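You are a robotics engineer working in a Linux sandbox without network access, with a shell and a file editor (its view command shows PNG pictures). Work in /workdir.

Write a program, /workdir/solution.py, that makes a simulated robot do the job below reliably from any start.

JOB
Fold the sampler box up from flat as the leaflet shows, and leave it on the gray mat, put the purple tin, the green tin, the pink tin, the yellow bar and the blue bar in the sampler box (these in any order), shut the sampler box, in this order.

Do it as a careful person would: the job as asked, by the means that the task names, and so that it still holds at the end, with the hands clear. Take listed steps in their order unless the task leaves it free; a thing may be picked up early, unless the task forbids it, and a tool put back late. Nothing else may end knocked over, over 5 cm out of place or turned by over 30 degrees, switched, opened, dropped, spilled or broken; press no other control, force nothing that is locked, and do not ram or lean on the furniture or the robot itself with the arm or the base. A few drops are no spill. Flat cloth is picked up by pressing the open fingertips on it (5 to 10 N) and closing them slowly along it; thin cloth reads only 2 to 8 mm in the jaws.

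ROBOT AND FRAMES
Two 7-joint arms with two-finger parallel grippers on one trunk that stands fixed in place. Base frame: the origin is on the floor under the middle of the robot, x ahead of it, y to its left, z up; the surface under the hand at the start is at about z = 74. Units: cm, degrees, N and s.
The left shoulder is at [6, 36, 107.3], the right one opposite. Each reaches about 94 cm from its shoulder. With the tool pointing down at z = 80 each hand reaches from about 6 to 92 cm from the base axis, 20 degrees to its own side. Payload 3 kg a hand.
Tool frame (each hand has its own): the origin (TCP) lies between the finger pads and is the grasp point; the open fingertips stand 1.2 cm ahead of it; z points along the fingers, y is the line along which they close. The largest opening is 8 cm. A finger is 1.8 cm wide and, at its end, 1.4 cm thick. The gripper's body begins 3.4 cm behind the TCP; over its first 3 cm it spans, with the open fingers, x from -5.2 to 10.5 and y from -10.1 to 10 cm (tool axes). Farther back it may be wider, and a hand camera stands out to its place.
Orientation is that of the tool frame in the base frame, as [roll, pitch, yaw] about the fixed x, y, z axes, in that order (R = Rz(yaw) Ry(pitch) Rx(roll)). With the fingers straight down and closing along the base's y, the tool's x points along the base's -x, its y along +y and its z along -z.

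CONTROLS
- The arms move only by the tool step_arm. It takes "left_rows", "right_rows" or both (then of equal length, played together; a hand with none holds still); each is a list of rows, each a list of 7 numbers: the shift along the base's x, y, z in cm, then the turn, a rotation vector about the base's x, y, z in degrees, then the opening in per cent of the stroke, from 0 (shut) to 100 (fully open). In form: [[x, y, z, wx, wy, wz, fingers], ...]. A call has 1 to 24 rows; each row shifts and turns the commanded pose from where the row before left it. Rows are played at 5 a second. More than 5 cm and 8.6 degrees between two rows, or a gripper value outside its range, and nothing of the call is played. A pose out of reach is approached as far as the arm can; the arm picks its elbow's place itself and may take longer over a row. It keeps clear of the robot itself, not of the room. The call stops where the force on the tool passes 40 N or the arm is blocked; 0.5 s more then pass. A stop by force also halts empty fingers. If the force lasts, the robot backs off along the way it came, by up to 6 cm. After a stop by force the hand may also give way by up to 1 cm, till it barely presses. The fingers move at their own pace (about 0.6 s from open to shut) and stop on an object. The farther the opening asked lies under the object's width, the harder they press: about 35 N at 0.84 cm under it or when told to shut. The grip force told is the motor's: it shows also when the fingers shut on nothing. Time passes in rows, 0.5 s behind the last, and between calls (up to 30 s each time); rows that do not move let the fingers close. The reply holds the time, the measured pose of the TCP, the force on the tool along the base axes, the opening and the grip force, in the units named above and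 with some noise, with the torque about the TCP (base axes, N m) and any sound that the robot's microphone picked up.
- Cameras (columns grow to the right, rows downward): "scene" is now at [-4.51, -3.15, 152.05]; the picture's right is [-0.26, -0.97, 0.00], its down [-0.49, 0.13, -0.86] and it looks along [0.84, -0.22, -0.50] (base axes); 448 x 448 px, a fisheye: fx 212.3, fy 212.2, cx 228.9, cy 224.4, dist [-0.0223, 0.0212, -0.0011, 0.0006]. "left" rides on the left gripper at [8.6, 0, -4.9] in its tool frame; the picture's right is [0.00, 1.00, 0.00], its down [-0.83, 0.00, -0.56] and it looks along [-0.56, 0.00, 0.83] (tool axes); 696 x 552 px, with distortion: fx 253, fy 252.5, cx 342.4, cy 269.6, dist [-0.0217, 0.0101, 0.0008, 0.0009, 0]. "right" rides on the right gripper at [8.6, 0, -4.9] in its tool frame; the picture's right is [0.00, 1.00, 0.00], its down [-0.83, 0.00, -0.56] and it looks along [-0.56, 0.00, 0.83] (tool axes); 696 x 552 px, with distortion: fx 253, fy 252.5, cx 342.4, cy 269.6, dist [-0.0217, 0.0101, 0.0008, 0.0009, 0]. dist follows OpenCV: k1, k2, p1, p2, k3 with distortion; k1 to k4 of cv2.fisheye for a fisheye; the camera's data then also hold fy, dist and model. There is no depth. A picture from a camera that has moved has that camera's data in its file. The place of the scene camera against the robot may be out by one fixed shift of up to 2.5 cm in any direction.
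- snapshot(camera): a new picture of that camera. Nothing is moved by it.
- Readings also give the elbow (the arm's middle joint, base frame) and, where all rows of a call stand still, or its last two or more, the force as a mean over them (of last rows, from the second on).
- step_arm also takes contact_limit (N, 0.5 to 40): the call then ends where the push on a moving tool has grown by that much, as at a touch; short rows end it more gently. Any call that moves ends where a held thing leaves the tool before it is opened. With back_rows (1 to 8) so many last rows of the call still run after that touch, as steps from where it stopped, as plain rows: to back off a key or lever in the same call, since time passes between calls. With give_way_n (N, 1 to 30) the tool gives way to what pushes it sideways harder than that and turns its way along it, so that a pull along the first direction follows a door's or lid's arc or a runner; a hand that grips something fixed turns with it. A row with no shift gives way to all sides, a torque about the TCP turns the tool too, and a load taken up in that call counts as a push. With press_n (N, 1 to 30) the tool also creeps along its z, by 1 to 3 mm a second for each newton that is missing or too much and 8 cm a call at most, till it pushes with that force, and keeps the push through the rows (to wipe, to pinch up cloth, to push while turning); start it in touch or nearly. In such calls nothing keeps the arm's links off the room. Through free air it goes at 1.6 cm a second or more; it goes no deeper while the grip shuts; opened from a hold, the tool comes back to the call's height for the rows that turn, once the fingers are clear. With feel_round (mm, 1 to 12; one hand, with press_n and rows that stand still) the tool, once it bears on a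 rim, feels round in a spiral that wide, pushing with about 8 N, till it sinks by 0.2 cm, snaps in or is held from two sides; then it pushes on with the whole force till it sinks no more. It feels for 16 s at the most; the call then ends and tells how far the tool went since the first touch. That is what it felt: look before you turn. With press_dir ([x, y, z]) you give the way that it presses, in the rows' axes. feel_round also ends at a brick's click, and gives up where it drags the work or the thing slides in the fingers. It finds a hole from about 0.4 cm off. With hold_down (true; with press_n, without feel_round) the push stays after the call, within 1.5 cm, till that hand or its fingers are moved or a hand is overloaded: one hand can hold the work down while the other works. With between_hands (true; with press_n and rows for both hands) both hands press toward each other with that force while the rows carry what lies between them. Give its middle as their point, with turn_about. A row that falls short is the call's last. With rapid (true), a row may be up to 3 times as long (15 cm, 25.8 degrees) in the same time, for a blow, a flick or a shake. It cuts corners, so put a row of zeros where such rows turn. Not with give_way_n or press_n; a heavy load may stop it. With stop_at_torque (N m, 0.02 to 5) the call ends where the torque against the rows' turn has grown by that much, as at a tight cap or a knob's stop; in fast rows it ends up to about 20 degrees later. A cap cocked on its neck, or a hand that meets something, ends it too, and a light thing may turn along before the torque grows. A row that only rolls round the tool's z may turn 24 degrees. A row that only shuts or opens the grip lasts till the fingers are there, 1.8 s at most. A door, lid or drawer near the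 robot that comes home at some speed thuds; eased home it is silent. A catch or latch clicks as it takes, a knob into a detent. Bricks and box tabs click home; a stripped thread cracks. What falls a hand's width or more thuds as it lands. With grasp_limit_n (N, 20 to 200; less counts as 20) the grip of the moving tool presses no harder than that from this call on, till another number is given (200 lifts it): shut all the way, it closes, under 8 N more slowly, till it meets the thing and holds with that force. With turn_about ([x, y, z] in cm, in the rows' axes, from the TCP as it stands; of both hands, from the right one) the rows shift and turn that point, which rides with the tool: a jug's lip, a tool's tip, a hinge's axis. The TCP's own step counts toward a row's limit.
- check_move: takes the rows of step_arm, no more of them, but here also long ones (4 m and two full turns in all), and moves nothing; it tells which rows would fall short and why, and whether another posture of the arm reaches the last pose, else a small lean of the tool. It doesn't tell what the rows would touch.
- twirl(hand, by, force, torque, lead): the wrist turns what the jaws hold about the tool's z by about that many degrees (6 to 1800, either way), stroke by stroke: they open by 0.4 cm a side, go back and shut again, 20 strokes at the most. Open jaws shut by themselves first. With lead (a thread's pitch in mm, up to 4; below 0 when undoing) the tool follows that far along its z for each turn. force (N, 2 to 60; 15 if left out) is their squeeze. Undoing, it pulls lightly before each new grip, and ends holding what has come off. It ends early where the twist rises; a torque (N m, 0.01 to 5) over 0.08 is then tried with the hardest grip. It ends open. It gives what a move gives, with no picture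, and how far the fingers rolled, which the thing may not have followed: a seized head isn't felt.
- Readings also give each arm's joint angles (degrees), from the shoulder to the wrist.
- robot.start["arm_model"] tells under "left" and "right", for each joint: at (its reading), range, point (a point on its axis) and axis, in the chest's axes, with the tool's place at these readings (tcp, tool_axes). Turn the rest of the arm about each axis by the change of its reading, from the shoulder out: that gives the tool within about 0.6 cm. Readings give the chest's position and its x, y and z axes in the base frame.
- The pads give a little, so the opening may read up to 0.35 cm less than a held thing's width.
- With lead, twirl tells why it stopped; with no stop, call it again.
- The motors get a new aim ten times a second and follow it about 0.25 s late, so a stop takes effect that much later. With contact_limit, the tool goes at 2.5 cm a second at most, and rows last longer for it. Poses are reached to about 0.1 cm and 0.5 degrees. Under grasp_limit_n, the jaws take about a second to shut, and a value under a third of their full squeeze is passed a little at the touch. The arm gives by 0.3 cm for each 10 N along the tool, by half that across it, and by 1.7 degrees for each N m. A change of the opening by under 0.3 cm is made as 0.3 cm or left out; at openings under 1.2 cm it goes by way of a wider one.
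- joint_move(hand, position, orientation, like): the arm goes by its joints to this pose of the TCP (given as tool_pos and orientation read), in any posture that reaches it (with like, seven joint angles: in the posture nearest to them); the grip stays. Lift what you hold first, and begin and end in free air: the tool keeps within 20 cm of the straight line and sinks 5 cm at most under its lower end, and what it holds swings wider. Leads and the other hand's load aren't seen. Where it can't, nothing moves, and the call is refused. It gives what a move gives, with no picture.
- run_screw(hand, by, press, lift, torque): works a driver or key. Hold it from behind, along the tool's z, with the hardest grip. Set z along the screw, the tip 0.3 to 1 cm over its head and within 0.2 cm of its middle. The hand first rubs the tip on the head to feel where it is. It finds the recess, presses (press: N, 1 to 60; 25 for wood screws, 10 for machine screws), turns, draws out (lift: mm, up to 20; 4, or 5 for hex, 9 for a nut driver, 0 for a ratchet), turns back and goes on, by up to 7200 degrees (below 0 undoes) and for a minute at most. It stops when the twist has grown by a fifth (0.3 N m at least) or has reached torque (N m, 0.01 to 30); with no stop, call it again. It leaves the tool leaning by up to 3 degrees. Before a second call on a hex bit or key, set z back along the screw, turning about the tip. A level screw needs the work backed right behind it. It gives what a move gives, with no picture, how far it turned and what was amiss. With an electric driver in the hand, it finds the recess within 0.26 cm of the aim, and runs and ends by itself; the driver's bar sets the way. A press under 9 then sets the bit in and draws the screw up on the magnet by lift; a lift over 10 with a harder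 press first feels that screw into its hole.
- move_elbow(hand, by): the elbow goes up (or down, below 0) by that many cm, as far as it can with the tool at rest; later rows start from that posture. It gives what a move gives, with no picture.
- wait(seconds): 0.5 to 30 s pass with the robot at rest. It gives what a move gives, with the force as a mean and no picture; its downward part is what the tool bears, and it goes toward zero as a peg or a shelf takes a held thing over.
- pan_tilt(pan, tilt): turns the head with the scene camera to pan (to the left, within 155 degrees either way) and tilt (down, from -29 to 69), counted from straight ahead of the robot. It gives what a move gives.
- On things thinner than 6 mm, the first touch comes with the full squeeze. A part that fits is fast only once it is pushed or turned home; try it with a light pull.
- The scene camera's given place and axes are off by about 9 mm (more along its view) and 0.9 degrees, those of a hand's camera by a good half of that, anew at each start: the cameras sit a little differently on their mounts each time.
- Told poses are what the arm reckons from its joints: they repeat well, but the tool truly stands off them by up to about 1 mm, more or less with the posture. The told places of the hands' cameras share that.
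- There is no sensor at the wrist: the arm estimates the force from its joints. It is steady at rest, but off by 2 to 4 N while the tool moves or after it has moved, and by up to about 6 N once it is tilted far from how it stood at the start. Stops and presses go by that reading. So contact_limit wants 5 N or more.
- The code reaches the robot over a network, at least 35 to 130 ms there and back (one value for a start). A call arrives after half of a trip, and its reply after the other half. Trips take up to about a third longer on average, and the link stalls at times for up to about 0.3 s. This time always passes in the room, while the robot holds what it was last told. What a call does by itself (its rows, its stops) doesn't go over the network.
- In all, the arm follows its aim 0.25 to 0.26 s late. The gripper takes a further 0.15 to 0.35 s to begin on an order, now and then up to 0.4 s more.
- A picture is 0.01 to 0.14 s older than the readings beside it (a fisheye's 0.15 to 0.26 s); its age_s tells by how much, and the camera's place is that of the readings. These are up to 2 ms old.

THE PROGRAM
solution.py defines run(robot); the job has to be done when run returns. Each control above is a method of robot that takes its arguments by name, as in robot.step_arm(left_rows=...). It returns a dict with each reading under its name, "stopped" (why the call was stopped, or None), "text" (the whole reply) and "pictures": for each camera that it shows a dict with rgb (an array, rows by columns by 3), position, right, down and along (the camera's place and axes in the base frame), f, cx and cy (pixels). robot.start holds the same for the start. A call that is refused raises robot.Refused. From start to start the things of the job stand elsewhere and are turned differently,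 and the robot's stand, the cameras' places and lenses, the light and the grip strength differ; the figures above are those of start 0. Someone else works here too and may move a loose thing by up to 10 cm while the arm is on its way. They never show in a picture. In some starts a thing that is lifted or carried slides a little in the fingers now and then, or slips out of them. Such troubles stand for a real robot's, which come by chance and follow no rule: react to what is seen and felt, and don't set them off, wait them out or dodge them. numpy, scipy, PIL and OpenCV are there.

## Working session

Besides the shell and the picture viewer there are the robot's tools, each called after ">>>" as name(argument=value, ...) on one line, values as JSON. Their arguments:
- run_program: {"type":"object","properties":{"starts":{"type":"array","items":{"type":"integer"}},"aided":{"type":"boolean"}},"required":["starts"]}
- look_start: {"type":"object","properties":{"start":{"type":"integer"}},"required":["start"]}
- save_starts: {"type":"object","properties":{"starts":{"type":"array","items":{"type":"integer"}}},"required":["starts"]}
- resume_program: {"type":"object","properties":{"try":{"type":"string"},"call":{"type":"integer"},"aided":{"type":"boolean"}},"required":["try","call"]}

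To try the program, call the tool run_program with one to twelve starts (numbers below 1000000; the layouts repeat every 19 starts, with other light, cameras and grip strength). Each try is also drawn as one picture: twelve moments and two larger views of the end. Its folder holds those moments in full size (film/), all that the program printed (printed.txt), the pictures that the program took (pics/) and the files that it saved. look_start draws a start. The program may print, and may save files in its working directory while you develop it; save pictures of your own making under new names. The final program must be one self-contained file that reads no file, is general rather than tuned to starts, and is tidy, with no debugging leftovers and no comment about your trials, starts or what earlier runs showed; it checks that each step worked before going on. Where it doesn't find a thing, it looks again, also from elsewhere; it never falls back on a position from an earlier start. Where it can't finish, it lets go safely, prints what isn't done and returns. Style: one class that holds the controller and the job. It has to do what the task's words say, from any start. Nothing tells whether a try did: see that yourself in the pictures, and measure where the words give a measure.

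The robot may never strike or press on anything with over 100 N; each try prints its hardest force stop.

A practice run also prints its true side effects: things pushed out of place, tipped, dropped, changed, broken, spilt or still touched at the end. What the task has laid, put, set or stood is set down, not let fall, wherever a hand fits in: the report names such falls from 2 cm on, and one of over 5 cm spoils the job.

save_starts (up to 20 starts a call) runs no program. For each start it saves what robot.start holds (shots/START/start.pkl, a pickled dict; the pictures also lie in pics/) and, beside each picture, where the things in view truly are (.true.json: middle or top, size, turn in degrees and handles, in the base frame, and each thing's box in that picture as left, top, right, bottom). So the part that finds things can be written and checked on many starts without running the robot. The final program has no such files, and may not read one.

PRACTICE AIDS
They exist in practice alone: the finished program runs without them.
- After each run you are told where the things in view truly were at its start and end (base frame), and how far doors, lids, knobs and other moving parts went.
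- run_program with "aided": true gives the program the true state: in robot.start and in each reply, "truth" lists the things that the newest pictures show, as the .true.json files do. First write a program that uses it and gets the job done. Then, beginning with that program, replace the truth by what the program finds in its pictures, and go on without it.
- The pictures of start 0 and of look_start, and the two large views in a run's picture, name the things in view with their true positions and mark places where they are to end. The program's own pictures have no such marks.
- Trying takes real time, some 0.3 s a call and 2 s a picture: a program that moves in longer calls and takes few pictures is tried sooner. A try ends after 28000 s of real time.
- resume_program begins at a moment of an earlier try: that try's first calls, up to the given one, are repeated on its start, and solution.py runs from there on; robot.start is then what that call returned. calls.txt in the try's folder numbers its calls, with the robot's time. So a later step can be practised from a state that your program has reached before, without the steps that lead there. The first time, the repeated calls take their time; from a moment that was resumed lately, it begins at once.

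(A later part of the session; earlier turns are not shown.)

```bash
cd /workdir && ls && cat solution.py && cat build.py && cat src/a_head.py && cat src/model.py
```

```text
__pycache__
aided.py
build.py
dev.py
job.py
kin.py
lib.py
mock.py
packer.py
pics
runs
shots
solution.py
src
stages.py
stages_045.py
start0
summ.py
summ2.py
viz.py
import sys
sys.path.insert(0,'/workdir')
from aided import *
def run(robot):
    s=Aided(robot); s.init_dev(); s.whole()
"""Joins the parts in src/ into one module."""
import sys
parts=['a_head','model','b_motion','c_vision','d_steps','e_items','f_job']
import os
text=''.join(open(f'/workdir/src/{p}.py').read() for p in parts if os.path.exists(f'/workdir/src/{p}.py'))
open(sys.argv[1] if len(sys.argv)>1 else '/workdir/packer.py','w').write(text.rstrip()+'\n')
"""Folds the sampler box up from flat, packs the tins and bars into it and shuts it.

The box's frame has its origin under the middle of the base, on the mat. Y points to the lid, X to the side that
is turned toward the robot. Lengths are in cm, angles in degrees.
"""
import cv2
import numpy as np
from scipy import ndimage
from scipy.spatial.transform import Rotation

HANDS = ('left', 'right')
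UP = np.array([0.0, 0.0, 1.0])
TO_LID = np.array([0.0, 1.0, 0.0])

# The hand: fingertips ahead of the TCP, a finger's thickness, the middle of each wrist's range of turn.
TIP, FINGER = 1.2, 1.4
WRIST_MIDDLE = {'left': 5.0, 'right': 75.0}

# The blank: hinges from the middle of the base, and widths of the panels.
CARD, HINGE_Z = 0.25, 0.125
SIDE_X, EAR_Y, WALL_Y, WING_X = 9.13, 7.27, 7.56, 8.72
WALL, WALL_TOP, INNER, LID, FLAP = 5.25, 0.57, 5.4, 14.25, 4.4
RIM_Z = HINGE_Z + WALL


def sin(degrees):
    return np.sin(np.radians(degrees))


def cos(degrees):
    return np.cos(np.radians(degrees))


def wrap(degrees, about=0.0):
    return (degrees - about + 180.0) % 360.0 - 180.0 + about


def turn(axis, degrees=1.0):
    return Rotation.from_rotvec(np.radians(degrees) * np.asarray(axis, float)).as_matrix()


def blank_panels():
    """For each panel: the one it hangs on, a point of its hinge, the way from there out, and its outline when flat."""
    def mirrored(half):
        return half + [(-x, y) for x, y in half[::-1]]

    top, inner = -WALL_Y - WALL, -WALL_Y - WALL - WALL_TOP
    lid, flap = WALL_Y + WALL, WALL_Y + WALL + LID
    panels = {
        'base': (None, (0, 0), (0, 1), mirrored([(SIDE_X, -WALL_Y), (SIDE_X, WALL_Y)])),
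        'front': ('base', (0, -WALL_Y), (0, -1), mirrored([(9.3, -WALL_Y), (9.3, top)])),
        'top': ('front', (0, top), (0, -1), mirrored([(9.3, top), (9.3, inner)])),
        'inner': ('top', (0, inner), (0, -1), mirrored([(9.05, inner), (8.75, inner - INNER + 0.2)])),
        'back': ('base', (0, WALL_Y), (0, 1), mirrored([(9.3, WALL_Y), (9.3, lid)])),
        'lid': ('back', (0, lid), (0, 1), mirrored([(WING_X, lid), (WING_X, flap)])),
        'flap': ('lid', (0, flap), (0, 1), mirrored([(8.5, flap), (7.6, flap + FLAP)]))}
    for side, name in ((1, 'near'), (-1, 'far')):
        rim = SIDE_X + WALL
        panels[name + ' side'] = ('base', (SIDE_X * side, 0), (side, 0),
                                  [(x * side, y) for x, y in ((SIDE_X, -EAR_Y), (rim, -EAR_Y), (rim, EAR_Y), (SIDE_X, EAR_Y))])
        wing = [(0, 0.3), (1, 0.5), (2.1, 1.4), (3.35, 2.9), (FLAP, 5.2), (FLAP, 11.7), (0, 13.6)]
        panels[name + ' wing'] = ('lid', (WING_X * side, 0), (side, 0), [((WING_X + u) * side, lid + s) for u, s in wing])
        ear = [(9.45, EAR_Y), (rim - 0.14, EAR_Y), (rim - 0.14, 11.2), (13.3, 13.1), (9.45, 13.1)]
        for end, place in ((1, ' back ear'), (-1, ' front ear')):
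            panels[name + place] = (name + ' side', (0, EAR_Y * end), (0, end), [(x * side, y * end) for x, y in ear])
    return panels


PANELS = blank_panels()
```

```bash
cd /workdir && cat src/b_motion.py && cat src/d_steps.py
```

```text
class BoxPacker:
    def __init__(self, robot):
        self.robot = robot
        self.now = robot.start
        self.jaw = {hand: self.now[hand + '_finger_gap'] for hand in HANDS}
        self.aim = {}
        self.origin, self.yaw = np.array([0.0, 0.0, 74.0]), 180.0
        self.angle = {name: 0.0 for name in PANELS}
        self.mount = {hand: np.zeros(6) for hand in HANDS}
        self.mat = None

    # ------------------------------------------------------------------ motion

    @property
    def axes(self):
        return turn(UP, self.yaw)

    def pose(self, hand):
        return (np.array(self.now[hand + '_tool_pos'], float),
                Rotation.from_euler('xyz', self.now[hand + '_orientation'], degrees=True).as_matrix())

    def tips(self, hand):
        """Where the fingertips are in the box's frame."""
        place, turned = self.pose(hand)
        return self.axes.T @ (place + TIP * turned[:, 2] - self.origin)

    def at(self, point, facing, lean=0.0, edge=None, **more):
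        """A stop of a path, with the fingertips at a point of the box's frame.

        The camera's side of the hand faces `facing`, and the hand leans toward the lid by `lean`. With `edge`, a
        direction, the point is where the outer edge of the fingertip on that side goes.
        """
        turned = turn([-lean, 0, 0]) @ turn(UP, facing) @ np.diag([1.0, -1.0, -1.0])
        place = np.asarray(point, float) - TIP * turned[:, 2]
        if edge is not None:
            place -= turned[:, 1] * np.sign(turned[:, 1] @ edge) * (FINGER + more.get('gap', 0.0) / 2)
        return dict(place=self.origin + self.axes @ place, turned=self.axes @ turned, **more)

    def by(self, x, y, z, **more):
        """A stop that lies a shift along the box's axes from the one before."""
        return dict(by=self.axes @ [x, y, z], **more)

    def rows(self, hand, path, onward=False):
        """Rows through the stops of a path, from the measured pose or onward from the last aim."""
        def split(matrix):
            yaw = wrap(np.degrees(np.arctan2(-matrix[0, 1], matrix[1, 1])), WRIST_MIDDLE[hand])
            return yaw, turn(UP, -yaw) @ matrix

        place, turned = self.aim[hand] if onward and hand in self.aim else self.pose(hand)
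        rows = []
        for stop in path:
            shift = stop.get('place', place) + stop.get('by', 0.0) - place
            gap, new_gap = self.jaw[hand], stop.get('gap', self.jaw[hand])
            (yaw, lean), (new_yaw, new_lean) = split(turned), split(stop.get('turned', turned))
            tilt = Rotation.from_matrix(new_lean @ lean.T).as_rotvec(degrees=True)
            count = int(np.ceil(max(np.linalg.norm(shift) / stop.get('step', 4.0), stop.get('rows', 1),
                                    np.hypot(new_yaw - yaw, np.linalg.norm(tilt)) / 8.0) - 1e-6))
            for part in np.arange(1, count + 1) / count:
                following = turn(UP, yaw + (new_yaw - yaw) * part) @ turn(tilt, part) @ lean
                opening = gap + (new_gap - gap) * part if stop.get('ramp') else new_gap
                rows.append([*shift / count, *Rotation.from_matrix(following @ turned.T).as_rotvec(degrees=True),
                             np.clip(opening / 8 * 100, 0, 100)])
                turned = following
            place, self.jaw[hand] = place + shift, new_gap
        self.aim[hand] = place, turned
        return rows

    def play(self, rows, options):
        self.now = self.robot.step_arm(**rows, **options)

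    def try_move(self, left=None, right=None, onward=False, **options):
        """Moves one hand or both along their paths and tells whether they got through."""
        plans = {hand: self.rows(hand, path, onward) for hand, path in zip(HANDS, (left, right)) if path}
        count = max(map(len, plans.values()))
        for rows in plans.values():
            rows += [[0.0] * 6 + rows[-1][6:]] * (count - len(rows))
        for first in range(0, count, 24):
            self.play({hand + '_rows': np.array(rows[first:first + 24], float).tolist()
                       for hand, rows in plans.items()}, options)
            if self.now['stopped'] or 'out of reach' in self.now['text']:
                self.aim = {}
                return False
        return True

    def move(self, left=None, right=None, **options):
        if not self.try_move(left, right, **options):
            raise RuntimeError(self.now['stopped'] or 'a pose is out of reach')

    def go(self, hand, path, **options):
        self.move(**{hand: path}, **options)

    def wait(self, seconds):
        self.now = self.robot.wait(seconds=seconds)

    def press(self, hand, force, rows=4):
        self.go(hand, [dict(rows=rows)], press_n=force, press_dir=[0, 0, -1], hold_down=True)

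    def rise(self, height, *hands):
        """Lifts the hands straight up till their fingertips are at least that high."""
        self.move(**{hand: [dict(by=UP * max(height - self.tips(hand)[2], 0), step=2.5)] for hand in hands or HANDS})

    # ------------------------------------------------------------------ folding

    def slide_blank(self, x, y, grip):
        """Drags the blank under the right hand's fingertips to a place, its lid to the right."""
        def error():
            return np.array([x, y, self.origin[2]]) - self.origin, wrap(180 - self.yaw)

        self.move(left=[self.at((0, -14, 20), -90, gap=8)], right=[self.at((0, grip, 10), 0, gap=8)])
        self.look()
        self.go('right', [self.at((0, grip, 1.3), 0, step=2.5), self.at((0, grip, 0.45), 0, step=0.4)])
        for _ in range(5):
            self.look('left')
            shift, twist = error()
            if np.linalg.norm(shift) < 0.5 and abs(twist) < 1.5:
                break
            place, turned = self.pose('right')
            goal = self.origin + shift + turn(UP, twist) @ (place - self.origin)
            path = [dict(rows=2), dict(place=goal, turned=turn(UP, twist) @ turned, step=1.0, rows=max(3, abs(twist) / 2.5))]
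            self.go('right', path, press_n=8, press_dir=[0, 0, -1])
        self.rise(8, 'right')

    def pin(self, hand, y, **other):
        """Holds the blank down with open fingertips."""
        self.move(**{hand: [self.at((0, y, 10), 0, gap=8)]}, **other)
        self.look()
        self.go(hand, [self.at((0, y, 1.4), 0, step=2.5), self.at((0, y, 0.55), 0, step=0.5)])
        self.press(hand, 26)

    def lift_edge(self, hand, hinge, out, width, facing, first, arc):
        """Raises a flat panel by its cut edge with the back of a finger, and follows `arc` under it.

        A short first stroke sets the crease, so that the edge stands high enough to get under it.
        """
        def at(reach, z, **more):
            return self.at(hinge + out * reach + UP * (z + floor), facing, edge=-out, gap=0, **more)

        floor = 0.0
        self.go(hand, [at(width - 2.4, 8)])
        self.look(hand)
        self.go(hand, [at(width - 2.4, 2, step=2.5), at(width - 2.4, 0.7, step=0.7)])
        self.go(hand, [at(width - 2.4, -0.1, step=0.2), dict(rows=1)])
        floor = self.tips(hand)[2] - CARD
        self.go(hand, [at(width - 2.4, 0.8), at(width + 0.7, 0.8), at(width + 0.7, 0.55)], onward=True)
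        start = [at(width + 0.6, 0.08, step=0.25), at(width + 0.1, 0.08, step=0.25), at(width - 0.6, 0.08, step=0.35)]
        stroke = [at(width * cos(a) - 0.6, 0.08 + width * sin(a), step=0.33 if a < 15 else 0.5)
                  for a in np.arange(10, first + 1, 9.5)]
        self.go(hand, start + stroke + [at(width + 0.7, width * sin(first), step=0.9), at(width + 0.7, 0.55, step=1)])
        self.note('one')
        self.go(hand, start + [at(reach, z, step=0.55) for reach, z in arc], contact_limit=16)
        self.note('two')

    def fold(self, hand, hinge, out, width, facing, end, hold, lean=0):
        """Raises a flat panel and bends it on to the angle `end`, from which it springs back."""
        hinge, out = np.array([*hinge, 0.0]), np.array([*out, 0.0])

        def at(angle, **more):
            radius = width - 1.1
            point = (hinge + out * (radius * cos(angle) + 0.15 * sin(angle))
                     + UP * (HINGE_Z + radius * sin(angle) - 0.15 * cos(angle)))
            return self.at(point, facing, lean * np.clip((angle - 84) / 50, 0, 1), edge=-out, **more)

        self.lift_edge(hand, hinge, out, width, facing, 29,
                       [(width * cos(a) - 0.5, width * sin(a) - 0.45) for a in (20, 32, 44, 56, 68)])
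        self.go(hand, [at(a) for a in np.linspace(84, end - 12, 6)] + [at(end, step=0.25)])
        self.note('end')
        if hold:
            self.wait(hold)
        self.go(hand, [at(a) for a in np.linspace(end - 18, 55, 6)] + [dict(by=UP * 6)])

    def fold_side(self, side):
        """The hand whose shoulder is farther off folds the near side, the other one the far side."""
        hand, holder, end = ('left', 'right', -1) if side > 0 else ('right', 'left', 1)
        self.pin(holder, -11.5 * end, **{hand: [self.at((13.4 * side, 5.5 * end, 10), 90 * end, gap=0)]})
        self.fold(hand, (SIDE_X * side, 5.5 * end), (side, 0), WALL, 90 * end, 146, 4)
        self.rise(10)

    def fold_ear(self, side, end):
        """One hand clamps the side while the other sweeps its ear in and squeezes it against the side."""
        hand, holder = ('right', 'left') if end > 0 else ('left', 'right')

        def clamp(x, z, **more):
            return self.at((side * x, -5 * end, z), -90 * end, -20 * end, **more)

        def at(x, y, z=3.15, **more):
            return self.at((side * x, end * y, z), 90 * end, 12 * end, **more)

        def sweep(angle, z=3.15, **more):
            return at(SIDE_X - 3.9 * sin(angle) + 3.2, EAR_Y + 3.9 * cos(angle), z, **more)

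        self.move(**{holder: [clamp(9.7, 9, gap=4)], hand: [sweep(-38, 9, gap=5)]})
        self.look()
        self.go(holder, [clamp(9.7, 8), clamp(9.7, 3, step=1.7)])
        self.go(holder, [clamp(9.5, 3, gap=0, rows=5), clamp(9.3, 3, rows=2)], grasp_limit_n=20)
        self.look(hand)
        self.go(hand, [sweep(-38, 8), sweep(-38, step=1.7)] + [sweep(a) for a in range(-20, 121, 14)])
        self.go(hand, [at(SIDE_X - 0.2, 3.9, rows=2), at(SIDE_X - 0.21, 3.9, gap=0.65, ramp=True, rows=6), dict(rows=5)])
        self.note('pinch')
        self.go(hand, [at(SIDE_X - 0.2, 3.9, gap=5, ramp=True, rows=4), *map(sweep, (120, 100, 80, 65)), sweep(65, 9, step=2)])
        self.go(holder, [dict(gap=3, rows=4), dict(by=UP * 6, step=2)])

    def roll_front(self):
        """Raises the front wall, creases its top, rolls the inner wall down over the ears and clicks it home."""
        x = 5.8

        def edge(y, z, lean, toward, **more):
            return self.at((x, y - WALL_Y, z), 0, -lean, edge=toward * TO_LID, gap=0.7, **more)

        def pads(inner, outer, z, **more):
            return self.at((x, (inner + outer) / 2 - WALL_Y, z), 0, gap=inner - outer, ramp=True, **more)

        self.move(left=[self.at((x, -18, 10), 0, gap=0)], right=[self.at((0, 6.8, 10), 90, 12, gap=0)])
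        self.look()
        self.go('right', [self.at((0, 6.8, 2.4), 90, 12, step=2), self.at((0, 6.8, 1.5), 90, 12, step=0.4)])
        self.press('right', 20)
        knee = WALL + WALL_TOP / 2
        self.lift_edge('left', np.array([x, -WALL_Y - knee, 0]), -TO_LID, INNER + WALL_TOP / 2, 0, 48,
                       [(10.55 * cos(a) - knee, 10.55 * sin(a) - 0.85) for a in (15, 30, 45, 60)])
        self.look('left')
        self.go('left', [edge(-2.5, 9.05, 10, 1, step=0.7), edge(0.5, 9.25, 22, 1, step=0.7), edge(2.6, 8.95, 35, 1, step=0.7)])
        self.note('up')
        self.go('left', [edge(0.6, 6.7, 35, -1, step=0.25), edge(0.8, 5.8, 35, -1, step=0.25)])
        self.note('on')
        self.go('right', [dict(by=UP * 1.5, step=0.5), self.at((0, 16, 5), 90, 15, gap=8, step=2)])
        self.go('left', [edge(0.85, 5.2, 35, -1, step=0.2), edge(0.85, 4.6, 35, -1, step=0.2)], onward=True)
        self.note('creased')
        self.go('right', [self.at((0, 16, 1.3), 90, 15, step=2), self.at((0, 16, 0.7), 90, 15, step=0.4)])
        self.press('right', 15)
        self.go('left', [edge(0.9, 6.2, 35, -1, step=0.3), pads(3.6, 2.9, 6.4, step=0.5), pads(3.9, -3.7, 6.3, rows=6)], onward=True)
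        self.note('astride')
        for stop in ((3.9, -3.5, 5.0), (3.8, -2.4, 3.9), (3.3, -1.1, 2.9), (2.5, -0.4, 2.2), (1.4, -0.3, 1.9), (0.75, -0.2, 1.8)):
            self.go('left', [pads(*stop, step=0.4)], onward=True, contact_limit=22)
            self.note('pads')
        self.go('left', [dict(gap=0, rows=6)], grasp_limit_n=25)
        for _ in range(5):
            self.go('left', [dict(by=-UP * 0.3, rows=3)])
            self.note('down')
            if 'click' in self.now['text'] or self.now['left_contact_force'][2] > 30:
                break
        self.go('left', [dict(gap=4, rows=4), dict(by=UP * 3, step=1.5)])
        self.go('left', [self.at((0, -7.3, 3), 0), self.at((0, -7.3, 1.8), 0, step=1), self.at((0, -7.3, 1.2), 0, step=0.3)])
        self.go('left', [dict(rows=10)], press_n=28, press_dir=[0, 0, -1])
        self.note('seat')
        self.rise(10)

    def fold_lid_part(self, side, end, hold):
        """Folds a wing of the lid, or with side 0 its flap, while the left hand holds the lid down."""
        def holder(z, y=14.8, **more):
            return self.at((-1.7 * side or -2, y + (side == 0), z + 0.5), 90, -35, **more)

        edge_y = WALL_Y + WALL + LID
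        hinge, out, facing = ((WING_X * side, 23.6), (side, 0), 90) if side else ((5.5, edge_y), (0, 1), 0)
        self.move(left=[holder(9, 6, gap=8)], right=[dict(rows=2), self.at((*np.add(hinge, 3.4 * np.array(out)), 9), facing, gap=0)])
        self.look('right')
        self.go('left', [holder(7.5, 12), holder(1.4, step=2.5), holder(0.55, step=0.5)])
        self.press('left', 26)
        self.fold('right', hinge, out, FLAP, facing, end, hold, lean=0 if side else 30)
        self.rise(9)

    def under_lid(self, back, reach=2.5, **more):
        """The right fingertips under the lid's far edge, with the back wall and the lid in line at that angle."""
        far = (WALL + LID + 0.1) * np.array([cos(back), sin(back)]) + 0.15 * np.array([sin(back), -cos(back)])
        way = max(back, 45)
        y, z = far + [WALL_Y, HINGE_Z] - reach * np.array([cos(way), sin(way)]) + [0.64, -0.64]
        return self.at((0, y, z), 90, 45, **more)

    def raise_back(self):
        """Tilts the box by its front wall to get a finger under the lid, and raises the back wall with it."""
        def roll(tilt, z=1.45, **more):
            return self.at((0, -7.3 + 0.4 * (cos(tilt) - 1) - z * sin(tilt), 0.4 * sin(tilt) + z * cos(tilt)), 0, -tilt, **more)

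        self.move(left=[roll(0, 10, gap=4)], right=[self.at((0, 31, 10), 90, 20, gap=2)])
        self.look()
        self.move(left=[roll(0, 8), roll(0, step=2)], right=[self.at((0, 32, 9), 90, 45), self.at((0, 32, 5), 90, 45)])
        self.go('left', [dict(gap=0, rows=7)], grasp_limit_n=25)
        self.go('left', [roll(tilt) for tilt in (4, 8, 12, 16)])
        self.look('right')
        self.go('right', [self.under_lid(23, step=1.5)])
        self.go('left', [roll(tilt) for tilt in (12, 8, 4, 0)])
        self.press('left', 15)
        self.go('right', [self.under_lid(a, 2.5 - 0.7 * a / 90) for a in np.linspace(28, 98, 14)])
        self.note('back')
        self.go('right', [self.under_lid(a) for a in np.linspace(90, 34, 7)] + [self.by(0, 4, -1)])
        self.go('left', [dict(gap=4, rows=4), dict(by=UP * 9, step=2)])

    # ------------------------------------------------------------------ shutting

    def shut_lid(self):
        """The right hand brings the lid over and then backs the box, while the left one tucks the flap in."""
        pivot = np.array([WALL_Y, RIM_Z])

        def hold(y, z, **more):
            return self.at((0, y - 4.5 * cos(20), z - 4 * sin(20)), 0, -20, **more)

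        def on_lid(angle, reach, **more):
            lift = CARD / 2 + 0.9 * abs(sin(angle - 45))
            y, z = pivot + reach * np.array([-sin(angle), cos(angle)]) + lift * np.array([cos(angle), sin(angle)])
            return self.at((0, y, z), 90, 45, **more)

        def astride(angle, flap, gap=3.5, above=0.0, **more):
            along, normal = np.array([-sin(angle), cos(angle)]), np.array([cos(angle), sin(angle)])
            jaws, outside = np.array([cos(20), sin(20)]), along * sin(flap) + normal * cos(flap)
            inset = (CARD / 2 * (cos(flap) - 1) - 3.5 * jaws @ outside) / sin(flap)
            y, z = pivot + (LID - inset) * along + CARD / 2 * normal - jaws * gap / 2 + above * np.array([-jaws[1], jaws[0]])
            return self.at((0, y, z), 0, -20, gap=gap, ramp=True, **more)

        def behind(y, z, **more):
            return self.at((0, y + 0.74, z - 0.52), 90, 35, **more)

        self.move(left=[hold(-7.3, 11, gap=8)], right=[self.under_lid(26, -2, gap=0)])
        self.look()
        back = self.angle['back'] - 3
        self.move(left=[hold(-7.3, 6.8, step=2), hold(-7.3, 5.85, step=0.4)],
                  right=[self.under_lid(back - 2, -1), self.under_lid(back + 1)], grasp_limit_n=200)
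        self.press('left', 10)
        self.go('right', [self.under_lid(a, 2.0) for a in np.linspace(back + 8, 92, 10)] + [on_lid(a, 12.6) for a in (12, 18, 24, 29)])
        self.note('29')
        self.go('left', [dict(by=UP, step=0.7), hold(-13, 7.5, step=2), hold(-15, 16, gap=3.5)])
        self.go('right', [on_lid(36, 12.6), on_lid(43, 12.3), on_lid(50, 11.8), on_lid(56, 11), on_lid(56, 6, step=1.2)])
        self.look('left')
        self.go('left', [astride(56, 80, above=6), astride(56, 80, above=2), astride(60, 78, step=1)])
        self.note('taken')
        self.go('right', [self.by(0, 3, 0, step=1.5), behind(10, 7, gap=8), behind(9, 4.8, step=1.5), behind(7.7, 4.8, step=0.5)])
        self.go('left', [astride(64, 88, rows=3), astride(65, 106, rows=4), dict(rows=2)])
        self.look('left')
        self.go('left', [astride(72, 104, rows=3), astride(77, 101, rows=3)], contact_limit=12)
        self.note('77')
        self.go('left', [astride(79, 100, 8, rows=8)])
        self.go('left', [astride(a, 179 - a, 8, rows=2) for a in (83, 87, 89.5)], contact_limit=12)
        self.note('down')
        self.wait(4)
        self.go('left', [dict(by=UP * 8, step=1)])
        self.go('right', [self.by(0, 2, 0, step=0.5), dict(by=UP * 10)])
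```

```bash
cd /workdir && cat aided.py
```

```text
"""Dev subclass: logging, truth, data recording."""
import pickle, numpy as np
from packer import *
from dev import clear
TN={'back wall':'back','left back ear':'far back ear','left side':'far side','lid':'lid','left lid wing':'far wing','right back ear':'near back ear','front wall':'front','wall top':'top','left front ear':'far front ear','inner wall':'inner','right lid wing':'near wing','right side':'near side','right front ear':'near front ear','lid flap':'flap'}
AB={'back':'BW','far back ear':'fBE','far side':'fS','lid':'LID','far wing':'fW','near back ear':'nBE','front':'FW','top':'WT','far front ear':'fFE','inner':'IW','near wing':'nW','near side':'nS','near front ear':'nFE','flap':'FL'}
def true_box(T,seen):
    b=T['sampler box']; c=np.array(b['centre'][:2]); yaw=wrap(b['yaw'],180); num=0; den=1/.29**2
    for n,Y in(('back wall',7.56),('front wall',-7.56),('lid',12.81),('lid flap',27.06),('wall top',-12.81),('inner wall',-13.38)):
        t=T.get('sampler box '+n)
        if t and 'sampler box '+n in seen and 'pivot' in t and abs(t['pivot'][2]-74.2)<.15 and abs(np.hypot(*(t['pivot'][:2]-c))-abs(Y))<.25:
            d=(np.array(t['pivot'][:2])-c)*np.sign(Y); a=wrap(np.degrees(np.arctan2(d[1],d[0]))-90-yaw); w=1/np.degrees(.04/abs(Y))**2
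            if abs(a)<1: num+=w*a; den+=w
    return c,yaw+num/den
class Log:
    verbose=True
    def init_dev(s):
        s.T={}; s.seen=[]; s.upd(s.robot.start); s.nlook=0; s.last={}; s.stage=''; s.q6=99; s.moved={}
    def upd(s,r):
        if r.get('truth'): s.seen=[t['name'] for t in r['truth']]
        for t in r.get('truth',[]):
            o=s.T.get(t['name'])
            if o and 'centre' in t and (t['name']=='sampler box' or ' tin' in t['name'] or ' bar' in t['name']):
                d=np.subtract(t['centre'],o['centre'])
                if np.linalg.norm(d)>1.5 and min(np.linalg.norm(s.pose(h)[0]-t['centre']) for h in HANDS)>(5 if t['name']!='sampler box' else 0): print('  MOVED',t['name'],d.round(1),'t=%.0f'%s.now['clock'])
            s.T[t['name']]=t
    def angles(s): return {TN[n[12:]]:t['now'] for n,t in s.T.items() if n[12:] in TN}
    def play(s,rows,options):
        S={h:list(s.pose(h))+[s.now[h+'_finger_gap']] for h in HANDS}; m=99
        for i in range(len(next(iter(rows.values())))):
            for h in HANDS:
                if h+'_rows' in rows:
                    r=rows[h+'_rows'][i]; S[h]=[S[h][0]+r[:3],turn(r[3:6])@S[h][1],r[6]*.08]
            if i%2 and np.linalg.norm(S['left'][0]-S['right'][0])<26: m=min(m,clear(*S['left'],*S['right']))
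        if m<1.0: print('  !! hand clearance %.1f'%m)
        super().play(rows,options); s.upd(s.now)
        s.q6=min(s.q6,*(abs(s.now[h+'_joint angles'][5]) for h in HANDS))
        if s.now['stopped']: print('  STOP t=%.0f'%s.now['clock'],s.now['stopped'][:150])
        for l in s.now['text'].split('\n'):
            if 'hear' in l: print('  SOUND t=%.0f'%s.now['clock'],l)
            elif 'short' in l or 'reach' in l or 'robot' in l: print('  NOTE',l[:260])
    def wait(s,t):
        super().wait(t); s.upd(s.now)
    def note(s,tag=''):
        if not s.T or not s.verbose: return
        b=s.T['sampler box']; d=s.axes.T@(np.array(b['centre'])-s.origin); A=s.angles()
        a=' '.join(f'{AB[n]}={v:.0f}' for n,v in A.items() if abs(v-s.last.get(n,0))>.9); s.last.update({n:v for n,v in A.items() if abs(v-s.last.get(n,0))>.9})
        f=lambda h:h[0].upper()+' '+' '.join(f'{v:.1f}' for v in s.tips(h))+' F '+' '.join(f'{v:.0f}' for v in s.axes.T@np.array(s.now[h+'_contact_force']))+' g%.1f'%s.now[h+'_finger_gap']
        print(f"{tag} t={s.now['clock']:.0f} box {d[0]:.1f} {d[1]:.1f} y{wrap(b['yaw']-s.yaw):.0f}{' t%d'%b['tilt'] if b['tilt'] else ''} q6={s.q6:.0f}|",' | '.join(f(h) for h in HANDS),'|',a); s.q6=99
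    def record(s,cams,tag):
        pics={}
        for c in cams:
            r=s.robot.snapshot(camera=c); s.upd(r); pics[c]=dict(r['pictures'][c])
        s.nlook+=1
        import cv2
        out={c:{**p,'rgb':cv2.imencode('.png',p['rgb'])[1]} for c,p in pics.items()}
        pickle.dump(dict(tag=s.stage+'/'+tag,pics=out,now={k:v for k,v in s.now.items() if k not in('pictures','truth')},T=dict(s.T),seen=list(s.seen),origin=s.origin.copy(),yaw=s.yaw,angle=dict(s.angle)),open(f"look_{s.now['clock']:06.1f}_{s.nlook:03d}.pkl",'wb'))
        return pics
class Aided(Log,BoxPacker):
    def look(s,*hands,**k):
        import inspect
        s.record(hands or HANDS,inspect.stack()[1].function)
        c,s.yaw=true_box(s.T,s.seen); s.origin=np.array([*c,74.04]); s.angle.update(s.angles())
    def overview(s):
        s.move(left=[s.at((0,-12,14),-90,gap=8)],right=[s.at((0,22,14),90,gap=8)]); s.look(); s.note('== '+s.stage)
    def items(s):
        plan=[('yellow bar',(5.1,-1.7),0),('blue bar',(-5.1,-1.7),0),('purple tin',(0,-1.2),0),('green tin',(3.3,3.8),-90),('pink tin',(-3.3,3.8),-90)]
        s.go('left',[s.at((0,-16,24),0,gap=8),s.at((4,-42,26),0)]); s.record(['left','scene'],'board')
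        for name,(x,y),facing in plan:
            w=3.6 if 'bar' in name else 4.2
            for z in(9,7):
                t=s.T[name]; c=s.axes.T@(np.array(t['centre'])-s.origin)
                f=wrap(2*(t['yaw']-s.yaw+90))/2 if 'bar' in name else facing
                s.go('left',[s.at((c[0],c[1],z),f,gap=w+2.4)]); s.record(['left'],'over '+name)
            s.go('left',[s.at((c[0],c[1],c[2]-.2),f,step=2.5)])
            s.go('left',[dict(gap=0,rows=7)],grasp_limit_n=20); s.record(['left'],'held '+name)
            y0=1.6 if x==0 else y
            ok=s.try_move(left=[s.at((c[0],c[1],8),f,step=3),s.at((x,y0,8),facing)]); s.record(['left'],'carried '+name)
            p,R=s.pose('left'); print(name,'in hand',(R.T@(np.array(s.T[name]['centre'])-p)).round(2),'tilt',s.T[name]['tilt'],'gap',s.now['left_finger_gap'])
            if ok: s.try_move(left=[s.at((x,y0,1.5),facing,step=2.2),s.at((x,y,1.2),facing,step=1)])
            s.go('left',[dict(gap=w+.7,rows=4),dict(by=UP*8,step=2.5)]); s.look('left')
    def whole(s,first=0):
        def survey():
            s.move(left=[s.at((-54,-30,34),-90,gap=8)],right=[s.at((-54,40,34),90,gap=8)]); s.record(['left','right','scene'],'survey')
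            s.mat=np.array(s.T['gray mat'].get('centre',s.T['gray mat'].get('top'))[:2]); c,s.yaw=true_box(s.T,s.seen); s.origin=np.array([*c,74.04])
            s.slide_blank(s.mat[0]-7,s.mat[1]-3,11.5)
            s.move(left=[s.at((0,-14,20),-90)],right=[s.at((0,22,20),90)]); s.look()
            s.move(left=[s.at((3,-10,14),0)],right=[s.at((3,16,14),0)]); s.look()
        def shift():
            x=np.clip(56,s.mat[0]-6,s.mat[0]+3)
            if abs(x-s.origin[0])>1.5: s.slide_blank(x,s.mat[1]-3,17)
        steps=[('survey',survey),('near side',lambda:s.fold_side(1)),('far side',lambda:(s.fold_side(-1),s.overview())),
          ('far front ear',lambda:s.fold_ear(-1,-1)),('far back ear',lambda:s.fold_ear(-1,1)),('shift',shift),
          ('near front ear',lambda:s.fold_ear(1,-1)),('near back ear',lambda:(s.fold_ear(1,1),s.overview())),('roll',lambda:(s.roll_front(),s.overview())),
          ('near wing',lambda:s.fold_lid_part(1,170,2)),('far wing',lambda:s.fold_lid_part(-1,170,2)),('flap',lambda:(s.fold_lid_part(0,125,0),s.overview())),
          ('back',lambda:(s.raise_back(),s.look())),('items',s.items),('shut',lambda:(s.shut_lid(),s.overview()))]
        for s.stage,f in steps[first:]:
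            try: f(); s.note('== '+s.stage)
            except RuntimeError as e: s.note('FAILED '+s.stage); s.record(HANDS,'failed'); return
```

```bash
cd /workdir && python3 build.py && python3 -c "import aided"
```

```text
(no output)
```

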